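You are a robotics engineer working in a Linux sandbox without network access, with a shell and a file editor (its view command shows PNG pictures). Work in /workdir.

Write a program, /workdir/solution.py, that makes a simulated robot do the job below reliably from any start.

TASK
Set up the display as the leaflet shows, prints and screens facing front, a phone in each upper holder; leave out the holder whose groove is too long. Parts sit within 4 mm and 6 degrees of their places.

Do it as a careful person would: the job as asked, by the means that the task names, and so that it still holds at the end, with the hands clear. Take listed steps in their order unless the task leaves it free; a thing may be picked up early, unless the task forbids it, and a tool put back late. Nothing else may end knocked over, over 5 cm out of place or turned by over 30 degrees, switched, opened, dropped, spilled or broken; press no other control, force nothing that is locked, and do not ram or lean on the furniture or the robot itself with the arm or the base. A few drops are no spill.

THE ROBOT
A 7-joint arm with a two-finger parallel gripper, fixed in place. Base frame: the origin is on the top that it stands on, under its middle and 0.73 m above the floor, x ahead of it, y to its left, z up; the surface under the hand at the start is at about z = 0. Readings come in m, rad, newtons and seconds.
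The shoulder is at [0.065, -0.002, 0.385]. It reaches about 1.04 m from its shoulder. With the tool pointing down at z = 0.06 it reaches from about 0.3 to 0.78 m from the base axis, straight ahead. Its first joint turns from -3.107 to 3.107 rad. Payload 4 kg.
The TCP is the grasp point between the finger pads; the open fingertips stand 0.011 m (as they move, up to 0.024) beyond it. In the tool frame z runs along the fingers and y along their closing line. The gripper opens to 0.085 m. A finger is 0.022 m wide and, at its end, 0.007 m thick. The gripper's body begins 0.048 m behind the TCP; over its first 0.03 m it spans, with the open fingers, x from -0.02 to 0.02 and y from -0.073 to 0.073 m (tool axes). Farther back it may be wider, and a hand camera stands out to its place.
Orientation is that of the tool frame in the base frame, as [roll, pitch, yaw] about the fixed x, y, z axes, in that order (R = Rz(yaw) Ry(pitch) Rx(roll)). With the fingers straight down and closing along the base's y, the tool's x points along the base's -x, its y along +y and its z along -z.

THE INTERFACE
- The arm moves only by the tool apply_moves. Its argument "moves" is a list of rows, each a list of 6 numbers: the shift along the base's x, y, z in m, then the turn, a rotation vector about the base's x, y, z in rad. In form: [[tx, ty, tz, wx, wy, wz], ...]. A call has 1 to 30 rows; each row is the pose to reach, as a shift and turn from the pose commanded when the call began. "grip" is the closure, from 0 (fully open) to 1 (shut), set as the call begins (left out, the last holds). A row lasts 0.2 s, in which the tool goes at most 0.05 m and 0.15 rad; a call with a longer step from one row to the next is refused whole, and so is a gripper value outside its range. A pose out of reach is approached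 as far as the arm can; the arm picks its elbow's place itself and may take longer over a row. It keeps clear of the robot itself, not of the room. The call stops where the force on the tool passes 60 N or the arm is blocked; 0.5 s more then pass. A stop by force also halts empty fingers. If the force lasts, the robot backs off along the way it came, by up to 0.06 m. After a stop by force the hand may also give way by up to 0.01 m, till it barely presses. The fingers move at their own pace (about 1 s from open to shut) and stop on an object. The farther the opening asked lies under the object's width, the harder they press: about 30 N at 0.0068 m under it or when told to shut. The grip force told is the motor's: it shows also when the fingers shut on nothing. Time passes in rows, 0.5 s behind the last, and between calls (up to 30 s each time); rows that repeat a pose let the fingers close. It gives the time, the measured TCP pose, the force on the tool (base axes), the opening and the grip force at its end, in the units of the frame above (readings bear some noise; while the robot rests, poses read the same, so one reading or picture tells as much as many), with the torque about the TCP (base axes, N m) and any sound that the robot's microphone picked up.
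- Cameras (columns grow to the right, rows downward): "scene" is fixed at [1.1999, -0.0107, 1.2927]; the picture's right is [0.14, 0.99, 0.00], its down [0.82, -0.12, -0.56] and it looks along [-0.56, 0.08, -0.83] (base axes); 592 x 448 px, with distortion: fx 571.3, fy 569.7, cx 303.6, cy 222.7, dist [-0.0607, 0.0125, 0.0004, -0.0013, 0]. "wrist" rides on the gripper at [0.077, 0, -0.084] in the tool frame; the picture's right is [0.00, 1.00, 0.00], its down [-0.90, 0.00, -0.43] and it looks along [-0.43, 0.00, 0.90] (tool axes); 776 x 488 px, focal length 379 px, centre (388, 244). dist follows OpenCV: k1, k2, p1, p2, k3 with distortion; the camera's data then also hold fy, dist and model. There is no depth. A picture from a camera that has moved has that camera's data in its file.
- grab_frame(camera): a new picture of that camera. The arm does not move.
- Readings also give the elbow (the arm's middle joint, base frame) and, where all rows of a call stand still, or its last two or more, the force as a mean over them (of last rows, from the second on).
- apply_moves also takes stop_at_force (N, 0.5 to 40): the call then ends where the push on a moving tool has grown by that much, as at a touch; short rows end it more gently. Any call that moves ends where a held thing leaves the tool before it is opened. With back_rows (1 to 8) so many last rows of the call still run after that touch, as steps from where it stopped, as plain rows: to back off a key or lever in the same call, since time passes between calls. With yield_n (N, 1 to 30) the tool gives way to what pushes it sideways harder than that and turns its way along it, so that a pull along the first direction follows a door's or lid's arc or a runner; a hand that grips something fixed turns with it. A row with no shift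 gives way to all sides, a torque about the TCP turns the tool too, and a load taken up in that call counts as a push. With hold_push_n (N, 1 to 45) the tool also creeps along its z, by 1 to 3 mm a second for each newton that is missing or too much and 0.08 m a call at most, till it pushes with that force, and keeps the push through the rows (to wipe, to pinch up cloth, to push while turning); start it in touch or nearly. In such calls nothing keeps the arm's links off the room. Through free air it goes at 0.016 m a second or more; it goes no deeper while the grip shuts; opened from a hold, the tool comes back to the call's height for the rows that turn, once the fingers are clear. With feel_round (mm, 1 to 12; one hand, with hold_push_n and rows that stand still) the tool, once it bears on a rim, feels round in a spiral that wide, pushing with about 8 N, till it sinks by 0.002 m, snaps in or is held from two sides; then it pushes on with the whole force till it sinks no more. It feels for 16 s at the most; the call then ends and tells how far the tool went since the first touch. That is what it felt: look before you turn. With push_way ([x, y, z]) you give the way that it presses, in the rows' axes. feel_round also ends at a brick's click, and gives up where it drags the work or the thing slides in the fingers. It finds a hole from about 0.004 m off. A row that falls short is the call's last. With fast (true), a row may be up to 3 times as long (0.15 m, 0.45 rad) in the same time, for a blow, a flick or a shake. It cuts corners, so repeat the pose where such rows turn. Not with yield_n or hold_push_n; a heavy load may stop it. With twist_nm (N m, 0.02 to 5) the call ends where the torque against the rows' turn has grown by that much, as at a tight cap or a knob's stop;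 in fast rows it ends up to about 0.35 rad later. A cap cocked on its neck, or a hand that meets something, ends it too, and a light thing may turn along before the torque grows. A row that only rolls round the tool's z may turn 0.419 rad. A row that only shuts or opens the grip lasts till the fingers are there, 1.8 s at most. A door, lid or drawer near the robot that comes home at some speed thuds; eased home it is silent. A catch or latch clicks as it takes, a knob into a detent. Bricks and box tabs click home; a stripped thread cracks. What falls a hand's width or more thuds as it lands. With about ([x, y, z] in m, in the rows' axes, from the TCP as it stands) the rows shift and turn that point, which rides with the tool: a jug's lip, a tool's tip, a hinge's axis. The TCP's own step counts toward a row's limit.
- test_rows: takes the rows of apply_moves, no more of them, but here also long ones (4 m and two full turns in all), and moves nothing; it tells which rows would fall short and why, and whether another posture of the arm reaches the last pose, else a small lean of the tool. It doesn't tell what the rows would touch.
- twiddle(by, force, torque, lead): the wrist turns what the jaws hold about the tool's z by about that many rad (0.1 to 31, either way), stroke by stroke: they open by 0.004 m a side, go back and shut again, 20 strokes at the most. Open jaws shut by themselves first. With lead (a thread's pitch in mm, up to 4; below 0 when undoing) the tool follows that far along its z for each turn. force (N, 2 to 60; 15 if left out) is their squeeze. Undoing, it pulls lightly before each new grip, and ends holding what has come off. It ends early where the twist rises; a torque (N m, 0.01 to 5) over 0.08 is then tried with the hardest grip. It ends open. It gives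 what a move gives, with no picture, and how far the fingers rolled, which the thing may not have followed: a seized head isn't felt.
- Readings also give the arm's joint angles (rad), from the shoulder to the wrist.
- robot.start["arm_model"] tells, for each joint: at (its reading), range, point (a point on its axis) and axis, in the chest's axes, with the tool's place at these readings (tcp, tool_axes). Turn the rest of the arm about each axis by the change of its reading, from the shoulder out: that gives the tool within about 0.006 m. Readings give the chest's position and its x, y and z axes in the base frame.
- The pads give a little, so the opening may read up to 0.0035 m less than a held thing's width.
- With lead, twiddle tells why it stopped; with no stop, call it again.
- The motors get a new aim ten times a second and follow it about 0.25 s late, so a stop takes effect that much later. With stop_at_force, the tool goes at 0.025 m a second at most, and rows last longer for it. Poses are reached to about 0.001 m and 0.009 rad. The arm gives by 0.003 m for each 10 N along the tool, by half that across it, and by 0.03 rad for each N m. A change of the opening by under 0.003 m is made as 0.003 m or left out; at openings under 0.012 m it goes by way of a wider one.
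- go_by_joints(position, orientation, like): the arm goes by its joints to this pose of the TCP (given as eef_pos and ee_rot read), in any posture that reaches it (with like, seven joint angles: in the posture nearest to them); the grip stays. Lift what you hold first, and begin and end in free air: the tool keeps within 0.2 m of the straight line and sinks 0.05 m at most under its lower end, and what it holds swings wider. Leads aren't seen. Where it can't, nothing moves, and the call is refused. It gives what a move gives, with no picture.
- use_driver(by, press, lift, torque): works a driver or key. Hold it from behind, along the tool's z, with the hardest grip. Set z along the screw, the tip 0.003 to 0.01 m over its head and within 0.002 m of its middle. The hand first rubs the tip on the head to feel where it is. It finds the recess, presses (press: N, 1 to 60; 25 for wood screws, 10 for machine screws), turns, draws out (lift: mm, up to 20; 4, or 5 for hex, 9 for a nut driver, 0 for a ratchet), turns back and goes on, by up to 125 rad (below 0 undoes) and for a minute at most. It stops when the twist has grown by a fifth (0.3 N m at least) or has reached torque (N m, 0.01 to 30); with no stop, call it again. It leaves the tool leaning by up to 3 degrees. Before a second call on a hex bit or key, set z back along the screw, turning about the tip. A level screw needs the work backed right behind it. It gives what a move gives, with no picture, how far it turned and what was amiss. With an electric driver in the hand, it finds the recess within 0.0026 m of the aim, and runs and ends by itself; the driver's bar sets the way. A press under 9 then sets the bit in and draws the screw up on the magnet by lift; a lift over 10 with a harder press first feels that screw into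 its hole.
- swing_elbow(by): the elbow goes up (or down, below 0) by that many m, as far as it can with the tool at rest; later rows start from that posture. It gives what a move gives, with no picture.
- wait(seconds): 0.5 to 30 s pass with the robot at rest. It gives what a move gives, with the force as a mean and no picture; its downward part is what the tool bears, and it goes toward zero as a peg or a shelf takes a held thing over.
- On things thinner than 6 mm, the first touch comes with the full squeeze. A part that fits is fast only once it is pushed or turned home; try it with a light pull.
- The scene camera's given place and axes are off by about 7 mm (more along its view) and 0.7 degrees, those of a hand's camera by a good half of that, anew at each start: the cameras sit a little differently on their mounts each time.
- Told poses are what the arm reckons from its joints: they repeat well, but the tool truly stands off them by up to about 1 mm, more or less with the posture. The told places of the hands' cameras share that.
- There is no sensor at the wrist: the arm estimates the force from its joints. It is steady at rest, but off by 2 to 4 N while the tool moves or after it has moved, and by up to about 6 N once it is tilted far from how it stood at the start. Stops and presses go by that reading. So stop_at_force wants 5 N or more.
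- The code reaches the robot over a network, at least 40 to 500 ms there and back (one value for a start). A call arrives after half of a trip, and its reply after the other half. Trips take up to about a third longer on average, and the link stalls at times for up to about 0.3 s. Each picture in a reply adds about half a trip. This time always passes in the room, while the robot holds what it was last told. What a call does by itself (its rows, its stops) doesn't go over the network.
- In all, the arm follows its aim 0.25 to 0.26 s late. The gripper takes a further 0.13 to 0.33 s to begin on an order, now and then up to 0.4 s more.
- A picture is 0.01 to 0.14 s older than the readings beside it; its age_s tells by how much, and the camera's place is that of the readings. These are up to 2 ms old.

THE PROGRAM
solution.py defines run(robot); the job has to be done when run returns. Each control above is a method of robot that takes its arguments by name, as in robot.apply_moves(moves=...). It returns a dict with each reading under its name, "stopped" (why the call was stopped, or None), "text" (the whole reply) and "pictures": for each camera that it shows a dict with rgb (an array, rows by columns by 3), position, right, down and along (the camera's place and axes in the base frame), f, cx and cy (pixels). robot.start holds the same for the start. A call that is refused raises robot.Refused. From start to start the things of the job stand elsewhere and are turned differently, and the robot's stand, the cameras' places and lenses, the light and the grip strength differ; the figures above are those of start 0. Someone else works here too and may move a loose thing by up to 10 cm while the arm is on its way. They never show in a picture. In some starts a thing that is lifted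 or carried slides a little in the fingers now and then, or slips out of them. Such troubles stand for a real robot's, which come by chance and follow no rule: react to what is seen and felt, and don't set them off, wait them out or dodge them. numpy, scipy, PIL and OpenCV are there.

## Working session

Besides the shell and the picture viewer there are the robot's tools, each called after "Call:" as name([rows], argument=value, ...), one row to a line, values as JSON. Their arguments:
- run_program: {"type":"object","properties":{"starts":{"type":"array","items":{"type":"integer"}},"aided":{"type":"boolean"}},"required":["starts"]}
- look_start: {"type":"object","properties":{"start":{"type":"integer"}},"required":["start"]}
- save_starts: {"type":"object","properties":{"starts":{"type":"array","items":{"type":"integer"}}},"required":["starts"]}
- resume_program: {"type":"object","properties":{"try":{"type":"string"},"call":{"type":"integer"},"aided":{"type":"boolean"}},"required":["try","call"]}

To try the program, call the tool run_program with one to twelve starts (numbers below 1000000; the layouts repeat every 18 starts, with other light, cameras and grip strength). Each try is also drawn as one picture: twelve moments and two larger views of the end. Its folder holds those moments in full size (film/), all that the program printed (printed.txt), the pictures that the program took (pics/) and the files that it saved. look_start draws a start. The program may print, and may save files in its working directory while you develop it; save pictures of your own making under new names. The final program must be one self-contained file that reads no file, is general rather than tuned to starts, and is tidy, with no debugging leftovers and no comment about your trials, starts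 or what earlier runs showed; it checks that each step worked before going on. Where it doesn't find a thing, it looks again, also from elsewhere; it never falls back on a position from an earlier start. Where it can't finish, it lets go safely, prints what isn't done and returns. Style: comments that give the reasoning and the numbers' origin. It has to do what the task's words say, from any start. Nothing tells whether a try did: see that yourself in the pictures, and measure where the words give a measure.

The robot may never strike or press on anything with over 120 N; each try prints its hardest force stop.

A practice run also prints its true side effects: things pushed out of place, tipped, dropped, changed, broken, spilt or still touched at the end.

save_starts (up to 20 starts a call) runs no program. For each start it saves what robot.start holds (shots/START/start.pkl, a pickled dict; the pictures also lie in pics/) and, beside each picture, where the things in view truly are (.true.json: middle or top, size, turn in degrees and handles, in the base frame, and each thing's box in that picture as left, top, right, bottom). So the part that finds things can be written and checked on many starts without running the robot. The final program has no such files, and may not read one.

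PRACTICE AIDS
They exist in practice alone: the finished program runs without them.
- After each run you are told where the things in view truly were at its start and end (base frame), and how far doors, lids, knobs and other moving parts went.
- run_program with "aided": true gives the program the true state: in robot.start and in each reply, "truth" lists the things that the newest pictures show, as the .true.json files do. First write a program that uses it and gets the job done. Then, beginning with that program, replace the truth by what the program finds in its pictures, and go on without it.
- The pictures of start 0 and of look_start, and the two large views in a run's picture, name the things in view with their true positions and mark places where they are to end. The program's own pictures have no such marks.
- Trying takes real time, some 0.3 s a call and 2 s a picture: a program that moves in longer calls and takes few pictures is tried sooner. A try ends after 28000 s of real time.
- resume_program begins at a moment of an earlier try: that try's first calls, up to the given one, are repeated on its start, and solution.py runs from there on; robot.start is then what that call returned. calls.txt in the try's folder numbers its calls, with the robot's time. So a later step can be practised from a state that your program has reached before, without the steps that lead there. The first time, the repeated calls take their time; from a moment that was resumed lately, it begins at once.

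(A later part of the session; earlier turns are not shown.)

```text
start4 315 fit  (0.0 -0.1 0.1|0.83) (0.1 -0.1 0.1|0.83) (-3.4 -0.3 -1.5|0.89) (-3.3 -0.3 -1.5|0.89) (-3.3 -0.3 -1.5|0.88)
start4 317 fit  (-0.3 -0.0 0.1|0.80) (-0.2 -0.1 0.0|0.85) (-1.5 0.5 0.4|0.79) (-3.7 0.4 -0.5|0.88) (-3.4 -0.4 -1.7|0.88)
start4 326 fit  (-4.0 0.7 -0.5|0.88) (-4.0 0.7 -0.5|0.88) (-4.1 0.7 -0.5|0.89) (-4.1 0.7 -0.6|0.93) (-4.1 0.7 -0.5|0.89)
start4 328 fit  (-4.2 0.6 -0.6|0.86) (-4.1 0.6 -0.6|0.89) (-2.2 0.8 0.5|0.82) (-4.2 0.6 -0.6|0.86) (-4.2 0.6 -0.6|0.86)
start4 337 fit  (0.7 -0.3 0.3|0.88) (0.9 -0.3 0.4|0.88) (0.9 -0.2 0.7|0.87) (0.8 -0.4 0.5|0.88) (0.8 -0.3 0.5|0.89)
start4 339 fit  (0.8 -0.2 0.2|0.89) (0.8 -0.2 0.2|0.89) (0.9 -0.0 0.6|0.83) (0.9 -0.0 0.5|0.90) (1.3 -0.0 0.6|0.89)
start4 348 fit  (0.3 -0.3 -0.0|0.89) (0.4 -0.3 -0.0|0.88) (0.4 -0.1 0.4|0.85) (0.3 -0.4 -0.1|0.87) (0.3 -0.4 -0.1|0.87)
start9 286 fit  (-0.7 -0.7 -0.6|0.68) (-0.1 -0.8 -0.4|0.70) (-0.2 -2.6 -1.3|0.74) (-0.3 -2.5 -1.3|0.75) (-0.2 -2.6 -1.3|0.73)
start9 294 held (0.1 -0.6 -0.4|0.89) (0.1 -0.6 -0.4|0.88) (0.2 -0.9 -0.5|0.86) (0.2 -0.3 -0.1|0.85) (0.2 -0.9 -0.5|0.87)
start9 296 held (-0.1 -0.5 -0.4|0.89) (-0.1 -0.6 -0.4|0.89) (-0.0 -0.8 -0.6|0.85) (-0.1 -0.3 -0.2|0.85) (-0.0 -0.8 -0.6|0.87)
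start9 303 fit  (0.5 -0.6 -0.1|0.94) (0.5 -0.6 -0.1|0.94) (0.8 -1.4 -0.4|0.91) (0.8 -1.4 -0.4|0.90) (0.8 -1.5 -0.4|0.90)
start9 306 fit  (-0.4 -0.3 -0.3|0.93) (-0.3 -0.3 -0.3|0.93) (-0.4 -0.0 -0.1|0.89) (-0.3 -0.5 -0.5|0.94) (-0.3 -0.5 -0.5|0.93)
start9 314 held (-2.5 -0.3 -1.1|0.78) (-2.5 -0.3 -1.3|0.76) (-2.5 -0.5 -1.9|0.88) (-2.5 -0.5 -1.9|0.89) (-2.5 -0.4 -1.7|0.89)
start9 316 held (-2.5 -0.4 -1.8|0.88) (-2.5 -0.3 -1.3|0.76) (-2.5 -0.4 -1.8|0.89) (-2.4 -0.4 -1.7|0.88) (-2.4 -0.4 -1.8|0.90)
start9 323 fit  (-0.2 -0.3 -0.2|0.84) (-0.1 -0.3 -0.2|0.84) (-0.2 -0.0 0.2|0.77) (0.5 -0.4 0.0|0.81) (-0.1 -0.6 -0.4|0.81)
start15 270 fit  (2.2 -0.6 0.4|0.93) (2.2 -0.6 0.4|0.93) (2.3 -0.6 0.5|0.92) (2.3 -0.6 0.5|0.92) (2.3 -0.6 0.5|0.92)
start15 278 held (-0.6 -0.2 -0.4|0.75) (-0.6 -0.2 -0.5|0.74) (-0.6 -0.4 -1.1|0.86) (-0.6 -0.4 -1.0|0.86) (-0.6 -0.4 -1.0|0.87)
start15 280 held (-0.9 -0.2 -0.5|0.76) (-0.9 -0.4 -1.2|0.91) (-0.9 -0.4 -1.2|0.91) (-0.9 -0.4 -1.2|0.90) (-0.9 -0.4 -1.2|0.91)
start15 287 fit  (0.2 -0.6 -0.4|0.90) (1.9 -0.6 0.2|0.85) (0.2 -0.3 0.1|0.81) (2.2 -0.8 0.3|0.92) (2.2 -0.7 0.2|0.90)
start15 290 fit  (2.7 -0.4 1.2|0.88) (2.7 -0.4 1.2|0.86) (2.9 -0.3 1.6|0.90) (3.0 -0.2 1.7|0.92) (3.0 -0.3 1.7|0.92)
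start15 298 held (-0.4 -0.1 0.1|0.89) (-0.4 -0.1 0.0|0.90) (-0.4 -0.1 0.2|0.90) (-0.4 -0.1 0.2|0.90) (-0.4 -0.1 0.2|0.90)
start15 300 held (-0.7 -0.1 -0.1|0.91) (-0.7 -0.1 -0.2|0.91) (-0.7 -0.1 -0.0|0.91) (-0.5 -0.1 0.2|0.91) (-0.7 -0.1 -0.0|0.91)
start15 307 fit  (-0.8 0.3 0.4|0.73) (2.3 0.9 3.6|0.80) (2.1 0.7 3.3|0.80) (2.2 0.9 3.7|0.80) (2.2 0.9 3.6|0.80)
start15 309 fit  (-0.7 0.1 0.0|0.68) (2.2 0.7 3.4|0.80) (-0.1 -0.3 1.7|0.69) (0.2 0.1 2.3|0.69) (-0.8 0.7 1.2|0.81)
start15 317 held (-7.4 1.8 -1.9|0.79) (-7.5 1.8 -1.9|0.77) (-7.1 1.8 -1.1|0.88) (-7.4 1.8 -1.7|0.81) (-7.2 1.8 -1.2|0.89)
start15 319 held (-6.5 0.7 -0.7|0.71) (-6.6 0.8 -0.8|0.72) (-7.3 1.8 -1.2|0.85) (-6.4 0.6 -0.6|0.71) (-7.3 1.8 -1.2|0.86)
start15 328 fit  (-4.3 1.5 -0.5|0.76) (-4.3 1.4 -0.8|0.80) (-4.3 1.5 -0.4|0.76) (-4.3 1.5 -0.5|0.76) (-4.3 1.5 -0.4|0.76)
start15 330 fit  (-3.9 1.4 -0.2|0.80) (-4.3 1.2 -0.5|0.78) (-4.5 1.2 -0.6|0.79) (-3.9 1.4 -0.2|0.80) (-4.4 1.3 -0.5|0.80)
start17 270 fit  (-0.9 -0.9 -0.7|0.79) (-0.7 -0.9 -0.7|0.79) (3.6 0.1 1.5|0.88) (3.6 0.2 1.5|0.89) (3.6 0.1 1.5|0.88)
start17 278 held (-0.3 -0.6 -0.5|0.97) (-0.3 -0.6 -0.5|0.96) (-0.3 -0.8 -0.6|0.90) (1.2 -0.1 0.5|0.85) (-0.3 -0.8 -0.7|0.91)
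start17 280 held (-0.6 -0.5 -0.5|0.98) (-0.6 -0.6 -0.6|0.97) (-0.5 -0.7 -0.7|0.90) (0.7 -0.2 0.3|0.86) (-0.5 -0.6 -0.6|0.94)
start17 287 fit  (-0.8 -0.8 -0.6|0.94) (-0.7 -0.8 -0.6|0.95) (-0.5 -1.9 -1.1|0.91) (2.3 -0.1 0.9|0.93) (-0.5 -1.8 -1.0|0.90)
start17 290 fit  (1.0 -0.3 0.1|0.82) (2.8 -0.2 0.8|0.83) (1.6 -0.1 0.6|0.84) (3.5 0.2 1.6|0.91) (3.5 0.2 1.6|0.91)
start17 298 held (-0.6 -0.2 -0.5|0.81) (-0.7 -0.2 -0.6|0.85) (-0.7 -0.3 -0.8|0.89) (-0.7 -0.3 -0.8|0.90) (-0.7 -0.3 -0.8|0.89)
start17 300 held (-0.8 -0.2 -0.6|0.87) (-0.8 -0.2 -0.6|0.84) (-0.8 -0.2 -0.8|0.87) (-0.8 -0.2 -0.8|0.88) (-0.8 -0.2 -0.9|0.86)
start17 307 fit  (-0.3 -0.4 -0.6|0.89) (-0.2 -0.5 -0.6|0.90) (-0.0 -0.2 -0.1|0.81) (3.0 -0.2 0.8|0.91) (-1.1 -0.3 -2.8|0.83)
```

```bash
cd /workdir/dev; wc -l src/*; cat src/10_head.py src/20_shapes.py
```

```text
   80 src/10_head.py
  235 src/20_shapes.py
  380 src/30_vision.py
  133 src/40_arm.py
  111 src/50_parts.py
  588 src/60_job.py
 1527 total
"""Sets up the phone-holder display in the order of its leaflet.

    risers -> shelf -> sign -> upper holders -> lower holders -> name tiles -> phones

Every part is found by fitting its drawing (edges or outline) to pictures of the hand's
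camera. The slots leave half a millimetre a side, no more than the arm scatters, so a part
is measured in the fingers together with its slot, and is then felt into place.

Lengths are in mm and angles in degrees, except in the calls to the robot. A pose is a
4 x 4 matrix. Each part's frame lies in the middle of its underside, with x to the right,
y to the back and z up as the part stands in the finished display.
"""
from collections import namedtuple
from itertools import permutations, product

import cv2
import numpy as np
from numpy.linalg import inv, norm
from scipy.spatial.transform import Rotation


class Trouble(Exception):
    """A step has not worked, but may be tried again; the message says how it failed."""


class GiveUp(Exception):
    """A step can't be done."""


# ---------------------------------------------------------------------------------- poses

def pose(at=(0, 0, 0), turn=(0, 0, 0)):
    """The pose with this place and this rotation vector."""
    matrix = np.eye(4)
    matrix[:3, :3] = Rotation.from_rotvec(np.radians(turn)).as_matrix()
    matrix[:3, 3] = at
    return matrix


def twist(matrix):
    """Place and rotation vector of a pose, as six numbers."""
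    return np.r_[matrix[:3, 3], np.degrees(Rotation.from_matrix(matrix[:3, :3]).as_rotvec())]


def untwist(six):
    return pose(six[:3], six[3:])


def put(matrix, points):
    return np.asarray(points, float) @ matrix[:3, :3].T + matrix[:3, 3]


def raised(matrix, by):
    return pose((0, 0, by)) @ matrix


def heading_of(matrix):
    return np.degrees(np.arctan2(matrix[1, 0], matrix[0, 0]))


def tilt_of(matrix):
    return np.degrees(np.arccos(np.clip(matrix[2, 2], -1, 1)))


def apart(one, other):
    """Distance and angle between two poses."""
    six = twist(inv(one) @ other)
    return norm(six[:3]), norm(six[3:])


def wrapped(angle):
    return (angle + 180) % 360 - 180


def pointing_down(heading, front=0, right=0):
    """A hand whose camera is on the side `heading`, its wrist leaning to -y and to +x."""
    return (pose(turn=(front, 0, 0)) @ pose(turn=(0, right, 0))
            @ pose(turn=(0, 0, heading)) @ pose(turn=(180, 0, 0)))


# --------------------------------------------------------------------------------- shapes

# Kinds of edge: any change, dark to bright, a bright line, and the rim of a felt-lined pad.
ANY, STEP, LINE, FELT = range(4)


class Shape:
    """Convex solids, which hide things and get in the way, and the edges a camera sees."""

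    def __init__(self):
        self.corners = []               # of each solid
        self.planes = []                # of each solid: outward normals and offsets
        self.edges = np.zeros((0, 8))   # samples: point, direction, kind, weight; none if it is rounded
        self.skin = np.zeros((0, 3))    # points all over the surface

    def prism(self, profile, left, right, spacing=5):
        """Adds a solid with a convex, anticlockwise profile in (y, z), from x = left to right."""
        profile = np.array(profile, float)
        sides = np.roll(profile, -1, 0) - profile
        normals = np.c_[np.zeros(len(sides)), sides[:, 1], -sides[:, 0]] / norm(sides, axis=1)[:, None]
        self.planes.append(np.r_[np.c_[normals, -(normals[:, 1:] * profile).sum(1)],
                                 [[-1, 0, 0, left], [1, 0, 0, -right]]])
        self.corners.append(np.array([(x, y, z) for x in (left, right) for y, z in profile]))
        rim = np.concatenate([np.linspace(a, a + side, int(norm(side) / spacing) + 1, endpoint=False)
                              for a, side in zip(profile, sides)])
        rings = int(np.ptp(profile, axis=0).min() / 2 / spacing) + 1
        face = np.concatenate([rim + (rim.mean(0) - rim) * k / rings for k in range(1, rings + 1)])
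        layers = [(x, rim) for x in np.linspace(left, right, int((right - left) / spacing) + 2)]
        self.skin = np.concatenate([self.skin] + [np.c_[np.full(len(points), x), points]
                                                  for x, points in layers + [(left, face), (right, face)]])
        return self

    def box(self, xs, ys, zs, spacing=5):
        (left, right), (front, back), (low, high) = sorted(xs), sorted(ys), sorted(zs)
        return self.prism([(front, low), (back, low), (back, high), (front, high)], left, right, spacing)

    def block(self, middle, size, spacing=5):
        """Adds a box that stands on the point `middle`."""
        (x, y, z), (width, depth, height) = middle, size
        return self.box((x - width / 2, x + width / 2), (y - depth / 2, y + depth / 2), (z, z + height), spacing)

    def line(self, start, end, kind=ANY):
        """Adds an edge. A short one weighs as much as a long one, for it tells as much."""
        start, end = np.array(start, float), np.array(end, float)
        length = norm(end - start)
        count = int(np.clip(length / 2.5, min(7, max(1, length - 2)), 30))
        points = start + np.outer(np.arange(1, count + 1) / (count + 1), end - start)
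        about = [*(end - start) / length, kind, 1 / max(count, 7)]
        self.edges = np.r_[self.edges, np.c_[points, np.tile(about, (count, 1))]]
        return self

    def outline(self, corners, kind=ANY):
        for start, end in zip(corners, corners[1:] + corners[:1]):
            self.line(start, end, kind)
        return self

    def rectangle(self, middle, size, kind=ANY):
        (x, y, z), (width, depth) = middle, size
        return self.outline([(x + i * width / 2, y + j * depth / 2, z)
                             for i, j in ((-1, -1), (1, -1), (1, 1), (-1, 1))], kind)

    def circle(self, middle, diameter, kind=ANY):
        return self.outline([np.add(middle, (diameter / 2 * np.cos(a), diameter / 2 * np.sin(a), 0))
                             for a in np.radians(np.arange(0, 360, 30))], kind)

    def plate(self, size, inset=0):
        """Adds a box on the origin with its twelve edges, which show `inset` if they are rounded."""
        width, depth, height = np.subtract(size, 2 * inset)
        for i, j in product((-0.5, 0.5), repeat=2):
            self.line((i * width, j * depth, inset), (i * width, j * depth, inset + height))
        self.rectangle((0, 0, inset), (width, depth)).rectangle((0, 0, inset + height), (width, depth))
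        return self.block((0, 0, inset), (width, depth, height))

    def printed(self, size, half_width, start, end, kind):
        """Adds a rectangle on a plate's front. For a STEP, start is below if it is dark inside."""
        return self.outline([(i * half_width, -size[1] / 2, z)
                             for i, z in ((-1, start), (1, start), (1, end), (-1, end))], kind)


# The kit's measures, taken from calibrated close pictures; the depths by touch.
BOARD_TOP = 12                          # the ware board, on which the parts are laid out
PLINTH_SIZE = (300, 245, 18)
SHELF_SIZE = (300, 118, 12)
SIGN_BLOCK = (92, 28, 22)               # on the shelf's middle; it carries the sign's slot
RISER_SIZE = (12, 90, 78)
PEG = (8, 11)                           # diameter and height, on the riser's top
SIGN_SIZE = (80, 6, 100)
TILE_SIZE = (48, 6, 30)
PHONE_SIZE = (71, 10, 146)
HOLDER_WIDTH, HOLDER_LENGTH, LONG_HOLDER_LENGTH = 60, 74, 86
PAD = (64, 78)                          # a holder's place: a felt-lined recess
PLINTH_Y = 20                           # the plinth stands this far behind the board's middle
RISER_X, RISER_Y = 135, 63.5
LOWER_X, LOWER_PAD_Y, LOWER_TILE_Y = 60, -50, -108
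UPPER_X, UPPER_PAD_Y, UPPER_TILE_Y = 85, 12, -46
PAD_DEPTH, TILE_DEPTH, RISER_DEPTH, SIGN_DEPTH = 3, 8, 13, 14
PLAY = 1                                # by which a slot is wider and longer than its part

# The racks that are fixed to the ware board, from the board's middle.
RISER_RACKS = [(-255, 100), (-197, 100)]
SIGN_RACK = (-227.5, 5)
TILE_RACKS = [(-267.5, -70), (-192.5, -70), (-267.5, -130), (-192.5, -130)]
PHONE_RACKS = [(240, 115), (355, 115)]


def deck(size, pad_x, pad_y, tile_y):
    """What plinth and shelf share: a board with two pads and a tile's slot before each."""
    top = size[2]
    shape = Shape().block((0, 0, 0), size, 8).rectangle((0, 0, top), size[:2])
    for side in (-1, 1):
        shape.rectangle((side * pad_x, pad_y, top), PAD, FELT)
        shape.rectangle((side * pad_x, tile_y, top), np.add(TILE_SIZE[:2], PLAY), STEP)
    return shape


def plinth_shape():
    shape = deck(PLINTH_SIZE, LOWER_X, LOWER_PAD_Y, LOWER_TILE_Y)
    for side in (-1, 1):
        shape.rectangle((side * RISER_X, RISER_Y, PLINTH_SIZE[2]), np.add(RISER_SIZE[:2], PLAY), STEP)
    return shape


def shelf_shape():
    shape = deck(SHELF_SIZE, UPPER_X, UPPER_PAD_Y, UPPER_TILE_Y).block((0, 0, SHELF_SIZE[2]), SIGN_BLOCK)
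    top = SHELF_SIZE[2] + SIGN_BLOCK[2]
    shape.rectangle((0, 0, top), SIGN_BLOCK[:2]).rectangle((0, 0, top), np.add(SIGN_SIZE[:2], PLAY), STEP)
    for side in (-1, 1):
        shape.circle((side * RISER_X, 0, SHELF_SIZE[2]), PEG[0] + PLAY, STEP)
    return shape


def riser_shape():
    return Shape().plate(RISER_SIZE, 0.1).block((0, 0, RISER_SIZE[2]), (PEG[0], PEG[0], PEG[1]))


def holder_shape(length):
    """A clay slab rolled up at both ends: 21 x 28 mm in front, 34 x 41 mm behind. Its outline
    lies 0.4 mm inside the bumps of its glaze."""
    shape, side, end = Shape(), HOLDER_WIDTH / 2 - 0.4, length / 2 - 0.4
    angles = np.radians(np.arange(0, 360, 22.5))
    for middle, half_length, half_height in ((10.5 - end, 10.5, 13.8), (end - 17, 17, 20.2)):
        fullness = np.where(np.sin(angles) < 0, 0.78, 0.95)   # the rolls are squarer below
        y, z = (np.sign(v) * np.abs(v) ** fullness for v in (np.cos(angles), np.sin(angles)))
        shape.prism(np.c_[middle + half_length * y, half_height * (1 + z)], -side, side)
    return shape.box((-side, side), (10.5 - end, end - 17), (0, 4.5))


def room_shape():
    """From the plinth: the table, and a wedge that holds the leaflet behind the ware board."""
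    return (Shape().block((0, 0, -BOARD_TOP - 50), (3000, 3000, 50), 1000)
            .prism([(155, -BOARD_TOP), (480, -BOARD_TOP), (480, 265), (350, 265)], -700, -50, 40))


def board_shape():
    """The ware board and its racks, with the origin on its top."""
    shape = Shape().block((0, 0, -BOARD_TOP), (880, 350, BOARD_TOP), 100).rectangle((0, 0, 0), (880, 350))
    for places, size in ((RISER_RACKS, (27, 105, 12)), ([SIGN_RACK], (95, 21, 30)),
                         (TILE_RACKS, (63, 20, 8)), (PHONE_RACKS, (86, 25, 30))):
        for x, y in places:
            shape.block((x, y, 0), size, 100)
    return shape


PLINTH, SHELF, RISER, BOARD = plinth_shape(), shelf_shape(), riser_shape(), board_shape()
SIGN = Shape().plate(SIGN_SIZE, 0.2).printed(SIGN_SIZE, 35.9, 20.3, 95.7, LINE)       # its white border
TILE = Shape().plate(TILE_SIZE, 0.2).printed(TILE_SIZE, 18.35, 25.4, 13.6, STEP)      # its white label
PHONE = (Shape().plate(PHONE_SIZE, 0.5).printed(PHONE_SIZE, 33, 2.6, 143.4, STEP)     # its dark glass
         .printed(PHONE_SIZE, 29.9, 138.6, 7.2, STEP))                                # and its lit screen
ROOM = room_shape()
# The robot's mounting plate, with the arm's foot and a mast on it.
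ROBOT = (Shape().box((-120, 120), (-130, 215), (0, 102), 20).block((65, 0, 100), (100, 100, 350), 40)
         .block((-60, 165, 100), (80, 80, 900), 40))
HOLDER, LONG_HOLDER = holder_shape(HOLDER_LENGTH), holder_shape(LONG_HOLDER_LENGTH)
FULL_OPENING = 85


def fingertip(opening):
    """How far the tips stand beyond the TCP: 24 shut, 11 open; they swing on 57 mm links."""
    return 24 - 57.2 + np.sqrt(57.2 ** 2 - (opening / 2 - 5.6) ** 2)


def hand_shape(opening, known={}):
    """The hand in the tool's frame. A rib doubles each finger's thickness just behind its tip."""
    opening = round(float(opening) * 2) / 2
    if opening not in known:
        half, tip, shape = opening / 2, fingertip(opening), Shape()
        for side in (-1, 1):
            shape.box((-11, 11), (side * half, side * (half + 7)), (tip - 38, tip), 4)
            shape.box((-8, 8), (side * (half + 7), side * (half + 14)), (tip - 40, tip - 4), 4)
            shape.box((-15, 15), (side * half, side * min(half + 34, 73)), (-48, tip - 38), 6)
        shape.box((-20, 20), (-73, 73), (-90, -48), 7)
        shape.box((-36, 36), (-36, 36), (-150, -78), 10)     # the gripper's round base
        shape.box((-42, 42), (-42, 42), (-320, -150), 20)    # the wrist
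        shape.box((-88, -42), (-50, 50), (-225, -165), 15)   # a housing on the wrist
        shape.box((40, 92), (-23, 23), (-125, -76), 7)       # the camera
        shape.box((-54, 40), (-20, 20), (-110, -83), 7)      # its bracket, which stands out behind
        known[opening] = shape
    return known[opening]


Solid = namedtuple("Solid", "planes corners middle radius")


def solids_of(shape, where):
    back, solids = inv(where), []
    for planes, corners in zip(shape.planes, shape.corners):
        corners = put(where, corners)
        middle = corners.mean(0)
        solids.append(Solid(planes @ back, corners, middle, norm(corners - middle, axis=1).max()))
    return solids


def clearance(points, solids, enough=40):
    """The least distance of the points from the solids (never too much), up to `enough`."""
    least, low, high = enough, points.min(0), points.max(0)
    for planes, corners, _, _ in solids:
        if (corners.min(0) < high + least).all() and (corners.max(0) > low - least).all():
            least = min(least, (planes[:, :3] @ points.T + planes[:, 3:]).max(0).min())
    return least


def hidden(points, eye, solids):
    """Which points the solids hide from the eye. A solid doesn't hide its own surface."""
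    result = np.zeros(len(points), bool)
    for planes, *_ in solids:
        start = planes[:, :3] @ eye + planes[:, 3] + 0.3
        rate = (points - eye) @ planes[:, :3].T
        rate[np.abs(rate) < 1e-9] = 1e-9
        crossing = -start / rate
        enters = np.where(rate < 0, crossing, 0).max(1)
        leaves = np.where(rate > 0, crossing, 1).min(1)
        result |= (enters < np.minimum(leaves, 1)) & (enters > 0)
    return result
```

```bash
cd /workdir/dev; cat src/30_vision.py
```

```text
# --------------------------------------------------------------------------------- vision

# The camera's told place on the tool (x to the picture's right, y down, z along the view).
TOLD_MOUNT = pose((77, 0, -85), (0, -25.5, 0)) @ pose(turn=(0, 0, 90))


class View:
    """A picture of the hand's camera, with the pose and opening of the hand that took it."""

    def __init__(self, picture, opening, mount, balance=(1, 1, 1)):
        self.rgb = cv2.GaussianBlur(picture["rgb"].astype(np.float32), (0, 0), 0.6) * np.float32(balance)
        self.focal, self.centre = picture["f"], np.array([picture["cx"], picture["cy"]])
        told = np.eye(4)
        axes = np.column_stack([picture["right"], picture["down"], picture["along"]])
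        told[:3, :3] = Rotation.from_matrix(axes).as_matrix()
        told[:3, 3] = np.array(picture["position"]) * 1000
        self.tool = told @ inv(TOLD_MOUNT)
        self.camera = self.tool @ mount
        self.fingers = solids_of(hand_shape(opening), self.tool)[:6]
        self.strengths, self.glazes, self.wood, self.load = {}, {}, [], []

    def project(self, points):
        """Pixels of points in the base frame; what is behind the camera lands far outside."""
        local = put(inv(self.camera), points)
        return self.focal * local[..., :2] / np.maximum(local[..., 2:], 1) + self.centre

    def shows(self, pixels, border=6):
        return ((pixels > border) & (pixels < np.array(self.rgb.shape[1::-1]) - 1 - border)).all(-1)

    def cover(self, solids, grow=0):
        """The pixels that the solids cover."""
        mask = np.zeros(self.rgb.shape[:2], np.uint8)
        for solid in solids:
            pixels = np.clip(self.project(solid.corners), -20000, 20000)
            cv2.fillConvexPoly(mask, cv2.convexHull(np.round(pixels * 16).astype(np.int32)), 1, shift=4)
        return cv2.dilate(mask, np.ones((2 * grow + 1,) * 2, np.uint8)) > 0

    def image(self, glaze):
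        """What edges are sought in: the picture, or its likeness to a holder's glaze."""
        return np.dstack([self.glaze(glaze) * 40 + 100] * 3) if glaze else self.rgb

    def edge_strengths(self, glaze):
        """For each of eight directions, how clear an edge is at each pixel (0 to 1)."""
        if glaze not in self.strengths:
            smooth = cv2.GaussianBlur(self.image(glaze), (0, 0), 1.0)
            level = cv2.blur(smooth.mean(2), (9, 9)) + (150 if glaze else 25)
            dx, dy = (cv2.Sobel(smooth, cv2.CV_32F, i, 1 - i) / 8 for i in (1, 0))
            xx, xy, yy = (dx * dx).sum(2), (dx * dy).sum(2), (dy * dy).sum(2)
            self.strengths[glaze] = []
            for angle in np.arange(8) * np.pi / 8:
                c, s = np.float32(np.cos(angle)), np.float32(np.sin(angle))
                across = np.sqrt(np.abs(c * c * xx + 2 * c * s * xy + s * s * yy))
                along = np.sqrt(np.abs(s * s * xx - 2 * c * s * xy + c * c * yy))
                self.strengths[glaze].append(np.tanh(np.maximum(across - along, 0) / level * 16))
        return self.strengths[glaze]

    def glaze(self, colour):
        """How much each pixel looks like the colour: from -1 on wood over 0 on grey to 1.

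        Ratios of the channels don't change with shade. Grey and all kinds of wood lie on one
        line in them; yellow is on one side of it, red and purple are on the other.
        """
        if colour not in self.glazes:
            level = np.log(self.rgb + 6)
            red, blue = level[..., 0] - level[..., 1], level[..., 2] - level[..., 1]
            aside, grey = red + 0.58 * blue, np.tanh((0.11 - np.hypot(red, blue)) / 0.04)
            if colour == "white":
                lit = level[..., 1] - np.percentile(level[::4, ::4, 1], 85) + 0.9    # felt is darker
                likeness = np.minimum(grey, np.tanh(lit / 0.15))
                likeness[~self.cover(self.wood) & (likeness > 0)] *= 0.1             # the table is grey too
                likeness = cv2.morphologyEx(likeness, cv2.MORPH_OPEN, np.ones((3, 3), np.uint8))
            else:
                margin = {"yellow": np.minimum(-aside - 0.07, red + 0.03), "red": np.minimum(aside - 0.2, 0.12 - blue),
                          "purple": np.minimum(aside - 0.2, blue - 0.05)}[colour]
                likeness = np.maximum(np.tanh(margin / 0.06), (grey - 1) / 2)        # glare is grey
            self.glazes[colour] = cv2.morphologyEx(likeness, cv2.MORPH_CLOSE, np.ones((5, 5), np.uint8))
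        return self.glazes[colour]


class Samples(namedtuple("Samples", "points pixels normals kinds weights")):
    """Points of a shape in its own frame, and where and which way they lie in a picture."""

    def only(self, chosen):
        return Samples(*(column[chosen] for column in self))


def edge_samples(view, shape, where):
    points = put(where, shape.edges[:, :3])
    pixels = view.project(points)
    along = view.project(put(where, shape.edges[:, :3] + shape.edges[:, 3:6])) - pixels
    length = norm(along, axis=1)
    normals = np.c_[-along[:, 1], along[:, 0]] / np.maximum(length, 0.25)[:, None]
    # Where a pad's wall faces the camera, the felt's edge and the rim can't be told apart.
    wall = ((pixels - view.project(points - (0, 0, PAD_DEPTH))) * normals).sum(1)
    seen = view.shows(pixels) & (length > 0.25) & ((shape.edges[:, 6] != FELT) | (wall < 0.8))
    seen[seen] = ~hidden(points[seen], view.camera[:3, 3], solids_of(shape, where))
    return Samples(shape.edges[:, :3], pixels, normals, *shape.edges[:, 6:].T).only(seen)


def outline_samples(view, shape, where):
    points, normals = [], []
    for corners in shape.corners:
        pixels = view.project(put(where, corners)).astype(np.float32)
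        ring = cv2.convexHull(pixels, returnPoints=False)[:, 0]
        for start, end in zip(ring, np.roll(ring, -1)):
            side = pixels[end] - pixels[start]
            count = int(min(norm(side) / 4 + 0.7, 25))
            for share in (np.arange(count) + 0.5) / max(count, 1):
                points.append(corners[start] + share * (corners[end] - corners[start]))
                normals.append(np.array([-side[1], side[0]]) / norm(side))
    points, normals = np.reshape(points, (-1, 3)), np.reshape(normals, (-1, 2))
    pixels = view.project(put(where, points))
    seen = view.shows(pixels)
    beside = np.round(pixels[seen] - 2.5 * normals[seen]).astype(int)
    seen[seen] = ~view.cover(solids_of(shape, where))[beside[:, 1], beside[:, 0]]
    return Samples(points, pixels, normals, np.full(len(points), STEP), np.ones(len(points))).only(seen)


def visible(view, part, where, others):
    """The samples of the part's edges, or of a holder's outline, that nothing hides."""
    samples = (outline_samples if part.glaze else edge_samples)(view, part.shape, where)
    return samples.only(~hidden(put(where, samples.points), view.camera[:3, 3], view.fingers + view.load + others))


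def crowded(pixels, normals, limit=3.0):
    """Which samples have a second edge so close beside them that the two blur into one."""
    offset = pixels[None] - pixels[:, None]
    across = np.abs((offset * normals[:, None]).sum(2))
    return ((across > 0.4) & (across < limit) & (norm(offset, axis=2) < 9)
            & (np.abs(normals @ normals.T) > 0.95)).any(1)


def snap(image, pixels, normals, kinds, reach):
    """How far along each normal the clearest edge of its kind lies, and whether there is one."""
    step, span = 0.25, 3
    offsets = np.arange(-reach - 3, reach + 3.01, step)
    tangents = np.c_[normals[:, 1], -normals[:, 0]]
    profile = 0
    for shift in (-1.5, -0.5, 0.5, 1.5):
        at = (pixels + shift * tangents)[:, None] + offsets[:, None] * normals[:, None]
        profile = profile + cv2.remap(image, at.astype(np.float32), None, cv2.INTER_CUBIC,
                                      borderMode=cv2.BORDER_REPLICATE) / 4
    # Wood is bright in red and green; felt and shade are not, even where they glare.
    bright = profile[..., :2].sum(2) * 0.8

    def at(values, shift):
        return values[:, 11 + shift:len(offsets) - 11 + shift]

    rise = at(bright, span) - at(bright, -span)
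    ridge = at(bright, 0) - (at(bright, 10) + at(bright, -10)) / 2
    change = norm(at(profile, span) - at(profile, -span), axis=2)
    strength = np.choose(kinds.astype(int)[:, None], [change, rise, ridge, rise])
    offsets = offsets[11:-11]
    peak = (strength[:, 1:-1] >= strength[:, :-2]) & (strength[:, 1:-1] >= strength[:, 2:])
    nearness = 1 - 0.5 * (offsets[1:-1] / reach) ** 2
    index = (strength[:, 1:-1] * peak * nearness).argmax(1) + 1
    rows = np.arange(len(index))
    before, top, after = (strength[rows, index + k] for k in (-1, 0, 1))
    between = np.clip((before - after) / np.minimum(2 * (before - 2 * top + after), -1e-6), -1, 1)
    return offsets[index] + step * between, peak[rows, index - 1] & (top > 1.5 + 0.04 * profile.mean((1, 2)))


def match(view, part, where, others, reach):
    """The part's samples that are found in the picture, at their pixels there, and all tried."""
    tried = visible(view, part, where, others)
    if not part.glaze:
        tried = tried.only(~crowded(tried.pixels, tried.normals))
    if not len(tried.points):
        return tried, tried
    shift, found = snap(view.image(part.glaze), tried.pixels, tried.normals, tried.kinds, reach)
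    return tried._replace(pixels=tried.pixels + shift[:, None] * tried.normals).only(found), tried


def slopes(view, frame, points, pixels, normals):
    """The matched points' misses in pixels, and how a twist in `frame` changes them."""
    to_camera = inv(view.camera) @ frame
    local = put(to_camera, points)
    flat = local[:, :2] / local[:, 2:]
    misses = ((view.focal * flat + view.centre - pixels) * normals).sum(1)
    pull = np.c_[normals, -(normals * flat).sum(1)] * view.focal / local[:, 2:] @ to_camera[:3, :3]
    return misses, np.c_[pull, np.radians(np.cross(points, pull))]


Fit = namedtuple("Fit", "offset share count")


def refine(views, frames, part, guess, others, spread, start=np.zeros(6), reaches=(4, 2.5, 1.5)):
    """Fits the part to the views, in each of which it stands near `frame @ guess`.

    The frame is the hand for a held part, and the expected pose for one that stands.
    `spread` tells how far the part may be off along and about the frame's axes.
    Gives the twist found, the share of the edges that agree with it, and their samples' number.
    """
    spread, offset = np.maximum(spread, 1e-3), np.array(start, float)
    if part.glaze:                                  # its bumps are up to 1 mm high
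        distance = norm((frames[0] @ guess - views[0].camera)[:3, 3])
        reaches = np.multiply(reaches, 1 + 0.7 * views[0].focal / distance)
    for reach in reaches:
        found, tried = zip(*[match(view, part, frame @ untwist(offset) @ guess, others, reach)
                             for view, frame in zip(views, frames)])
        if sum(len(each.points) for each in found) < 8:
            return Fit(offset, 0, 0)
        for _ in range(4):
            parts = [slopes(view, frame @ untwist(offset), put(guess, each.points), each.pixels, each.normals)
                     for view, frame, each in zip(views, frames, found)]
            misses, rates = (np.concatenate(column) for column in zip(*parts))
            # Seen from near, the drawing's own error of 0.15 mm outweighs the picture's.
            weight = 1 / (1 + (misses / (reach / 3.5)) ** 2) / (0.5 + 0.25 * (rates[:, :3] ** 2).sum(1))
            step = np.linalg.solve(rates.T * weight @ rates + np.diag(spread ** -2.0),
                                   -rates.T @ (weight * misses) - offset / spread ** 2)
            offset = twist(untwist(offset) @ untwist(step))
    found, tried = (np.concatenate([each.weights for each in column]) for column in (found, tried))
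    agree = np.abs(misses + rates @ step) < reach * 0.5 + 0.15 * norm(rates[:, :3], axis=1)
    return Fit(offset, found[agree].sum() / tried.sum(), len(tried))


def lattice(spans, steps):
    """All twists within the spans, at these steps."""
    return np.array(list(product(*[np.arange(-(span // step), span // step + 0.5) * step
                                   for span, step in zip(spans, steps)])))


def search(view, frame, part, guess, others, twists, slack=2, keep=3):
    """The twists at which the part's edges lie best on the picture's, within `slack` pixels."""
    samples = visible(view, part, frame @ guess, others)
    if len(samples.points) < 8:
        return []
    samples = samples.only(np.searchsorted(np.cumsum(samples.weights) / samples.weights.sum(), np.arange(0.005, 1, 0.01)))
    points = put(guess, samples.points)
    direction = np.round(np.arctan2(*samples.normals.T[::-1]) / np.pi * 8).astype(int) % 8
    kernel = np.ones((2 * slack + 1,) * 2, np.uint8)
    maps = np.array([cv2.blur(cv2.dilate(each, kernel), (3, 3)) for each in view.edge_strengths(part.glaze)])
    turns = Rotation.from_rotvec(np.radians(twists[:, 3:])).as_matrix()
    pixels = view.project(put(frame, points @ turns.transpose(0, 2, 1) + twists[:, None, :3]))
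    inside = view.shows(pixels, 1)
    column, row = np.where(inside[..., None], pixels + 0.5, 0).astype(int).transpose(2, 0, 1)
    score = np.where(inside, maps[direction, row, column], 0.3).mean(1)
    best = []
    for _ in range(keep):
        index = score.argmax()
        best.append(twists[index])
        score[norm(pixels - pixels[index], axis=2).mean(1) < 2 * slack] = -1
    return best


def fit(views, frames, part, guess, others, near, far, twists, margin):
    """The fit near the guess, unless one at another of the twists is better by the margin."""
    best = refine(views, frames, part, guess, others, near)
    needed = best.share + margin
    if needed < 1:
        for start in search(views[-1], frames[-1], part, guess, others, twists, keep=4):
            if (other := refine(views, frames, part, guess, others, far, start)).share > needed:
                best, needed = other, other.share
    return best


def calibrate(views, part, poses):
    """The camera's true place on the tool, and the plinth's pose, from views of the plinth.

    `poses` are the plinth's as fitted to each view alone. The views are taken with the hand
    turned different ways, so they agree only with the true mount. Each view may also be off
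    by the arm's own error, about 0.5 mm and 0.05 degrees.
    """
    matches = [match(view, part, where, [], 2)[0][:3] for view, where in zip(views, poses)]
    mount = inv(views[0].tool) @ views[0].camera
    plinth = pose((*poses[0][:2, 3], BOARD_TOP), (0, 0, heading_of(poses[0])))
    spread = np.r_[[8] * 3, [1] * 3, 50, 50, 0.2, 0.02, 0.02, 10, ([0.5] * 3 + [0.05] * 3) * len(views)]
    offset = np.zeros(len(spread))
    for scale in (50, 10, 2, 0.6, 0.6, 0.6):
        normal, pull = np.diag(spread ** -2.0), -offset / spread ** 2
        where = plinth @ untwist(offset[6:12])
        for k, (view, (points, pixels, normals)) in enumerate(zip(views, matches)):
            own = slice(12 + 6 * k, 18 + 6 * k)
            view.camera = view.tool @ untwist(offset[own]) @ mount @ untwist(offset[:6])
            rates = np.zeros((len(points), len(spread)))
            misses, rates[:, 6:12] = slopes(view, where, points, pixels, normals)
            for columns, frame in ((slice(0, 6), view.camera), (own, view.tool)):
                rates[:, columns] = -slopes(view, frame, put(inv(frame) @ where, points), pixels, normals)[1]
            weight = 1 / (1 + (misses / scale) ** 2)
            normal += rates.T * weight @ rates
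            pull -= rates.T @ (weight * misses)
        offset += np.linalg.solve(normal, pull)
    mount = mount @ untwist(offset[:6])
    for view in views:
        view.camera = view.tool @ mount
    return mount, plinth @ untwist(offset[6:12])


def from_above(view, image, height, middle, size, scale):
    """The image as a map of the plane z = height round `middle`, and where it is known."""
    steps = (np.arange(size) - (size - 1) / 2) * scale
    x, y = np.meshgrid(middle[0] + steps, middle[1] + steps)
    pixels = view.project(np.dstack([x, y, np.full_like(x, height)])).astype(np.float32)
    free = np.ones(image.shape[:2], np.float32)
    free[int(image.shape[0] * 0.6):] = 0                      # the fingers' part of the picture
    free[:int(image.shape[0] * 0.8), int(view.centre[0] - 100):int(view.centre[0] + 100)] = 1
    return (cv2.remap(image, pixels, None, cv2.INTER_LINEAR),
            cv2.remap(free, pixels, None, cv2.INTER_NEAREST) > 0, np.dstack([x, y]))


def spot_deck(view, size, pad_x, pad_y, count=3):
    """Likely poses of the plinth or the shelf: orange wood with two grey pads at their distance."""
    scale, top = 4, BOARD_TOP + size[2]
    smooth = cv2.GaussianBlur(view.rgb, (0, 0), 1.5)
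    warmth = (smooth[..., 0] - smooth[..., 2]) / (smooth[..., 0] + smooth[..., 2] + 60)
    eye, along = view.camera[:3, 3], view.camera[:3, 2]
    warmth, known, places = from_above(view, warmth, top, eye + along * (top - eye[2]) / along[2], 300, scale)
    warmth[~known] = np.median(warmth[known])
    half = 42
    x, y = np.meshgrid(*[np.arange(-half, half + 1.0) * scale] * 2)
    found = []
    for heading in range(0, 360, 4):
        u, v = put(pose(turn=(0, 0, -heading)), np.dstack([x, y, 0 * x])).transpose(2, 0, 1)[:2]
        wood = (np.abs(u) < size[0] / 2) & (np.abs(v) < size[1] / 2)
        pads = (np.abs(np.abs(u) - pad_x) < PAD[0] / 2) & (np.abs(v - pad_y) < PAD[1] / 2)
        rim = wood & (np.abs(np.abs(u) - pad_x) < PAD[0] / 2 + 25) & (np.abs(v - pad_y) < PAD[1] / 2 + 25) & ~pads
        # Each pad has to stand out by itself, so the weaker of the two counts.
        score = np.minimum(*[cv2.filter2D(warmth, -1, np.float32((rim & side) / (rim & side).sum()
                                                                 - (pads & side) / (pads & side).sum()))
                             for side in (u < 0, u > 0)])
        row, column = np.unravel_index(score.argmax(), score.shape)
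        found.append((score[row, column], pose((*places[row, column], BOARD_TOP), (0, 0, heading))))
    best = []
    for _, where in sorted(found, key=lambda entry: -entry[0]):
        if all(apart(where, other)[0] > 30 or apart(where, other)[1] > 15 for other in best):
            best.append(where)
    return best[:count]


def spot_colour(views, colour, middle, count):
    """Likely places of holders: where all views that show a spot see the colour there."""
    scale, total, weight = 4, 0, 0.3
    for view in views:
        likeness, known, places = from_above(view, view.glaze(colour), BOARD_TOP + 20, middle, 300, scale)
        total, weight = total + likeness * known, weight + known
    score = cv2.GaussianBlur(np.float32(total / weight), (0, 0), 15 / scale)
    found = []
    while len(found) < count and score.max() > 0.2:
        place = places[np.unravel_index(score.argmax(), score.shape)]
        found.append(pose((*place, BOARD_TOP)))
        score[norm(places - place, axis=2) < 50] = -1
    return found


def evidence(view, colour, where, others):
    """The likeness to the colour, but 0 where the fingers or other things are in front."""
    eye = view.camera[:3, 3]
    nearer = [solid for solid in others
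              if solid.radius < 120 and norm(solid.middle - eye) < norm(where[:3, 3] - eye) - 30]
    return view.glaze(colour) * ~view.cover(view.fingers + nearer, 2)


def search_outline(views, colour, shape, guesses, others, span=18):
    """For each guess, the shift along the table at which the shape covers most of the colour."""
    shifts = lattice((span, span, 0), (2, 2, 1))
    maps = [cv2.copyMakeBorder(evidence(view, colour, guesses[0], others), *[80] * 4, cv2.BORDER_CONSTANT)
            for view in views]
    found = []
    for guess in guesses:
        solids, score = solids_of(shape, guess), np.zeros(len(shifts))
        middle = np.mean([solid.middle for solid in solids], axis=0)
        for view, likeness in zip(views, maps):
            cover = view.cover(solids).astype(np.uint8)
            x, y, width, height = cv2.boundingRect(cover)
            if width:
                sums = cv2.matchTemplate(likeness[y:y + height + 160, x:x + width + 160],
                                         np.float32(cover[y:y + height, x:x + width]), cv2.TM_CCORR)
                column, row = np.clip(view.project(middle + shifts) - view.project(middle) + 80.5, 0, 160).astype(int).T
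                score += sums[row, column]
        found.append((score.max(), pose(shifts[score.argmax()]) @ guess))
    return [where for _, where in sorted(found, key=lambda entry: -entry[0])]


def covered(views, colour, shape, where, others):
    """The sum of the evidence under the shape, and the number of pixels that bear on it."""
    values = np.concatenate([evidence(view, colour, where, others)[view.cover(solids_of(shape, where))]
                             for view in views])
    return values.sum(), np.count_nonzero(values)
```

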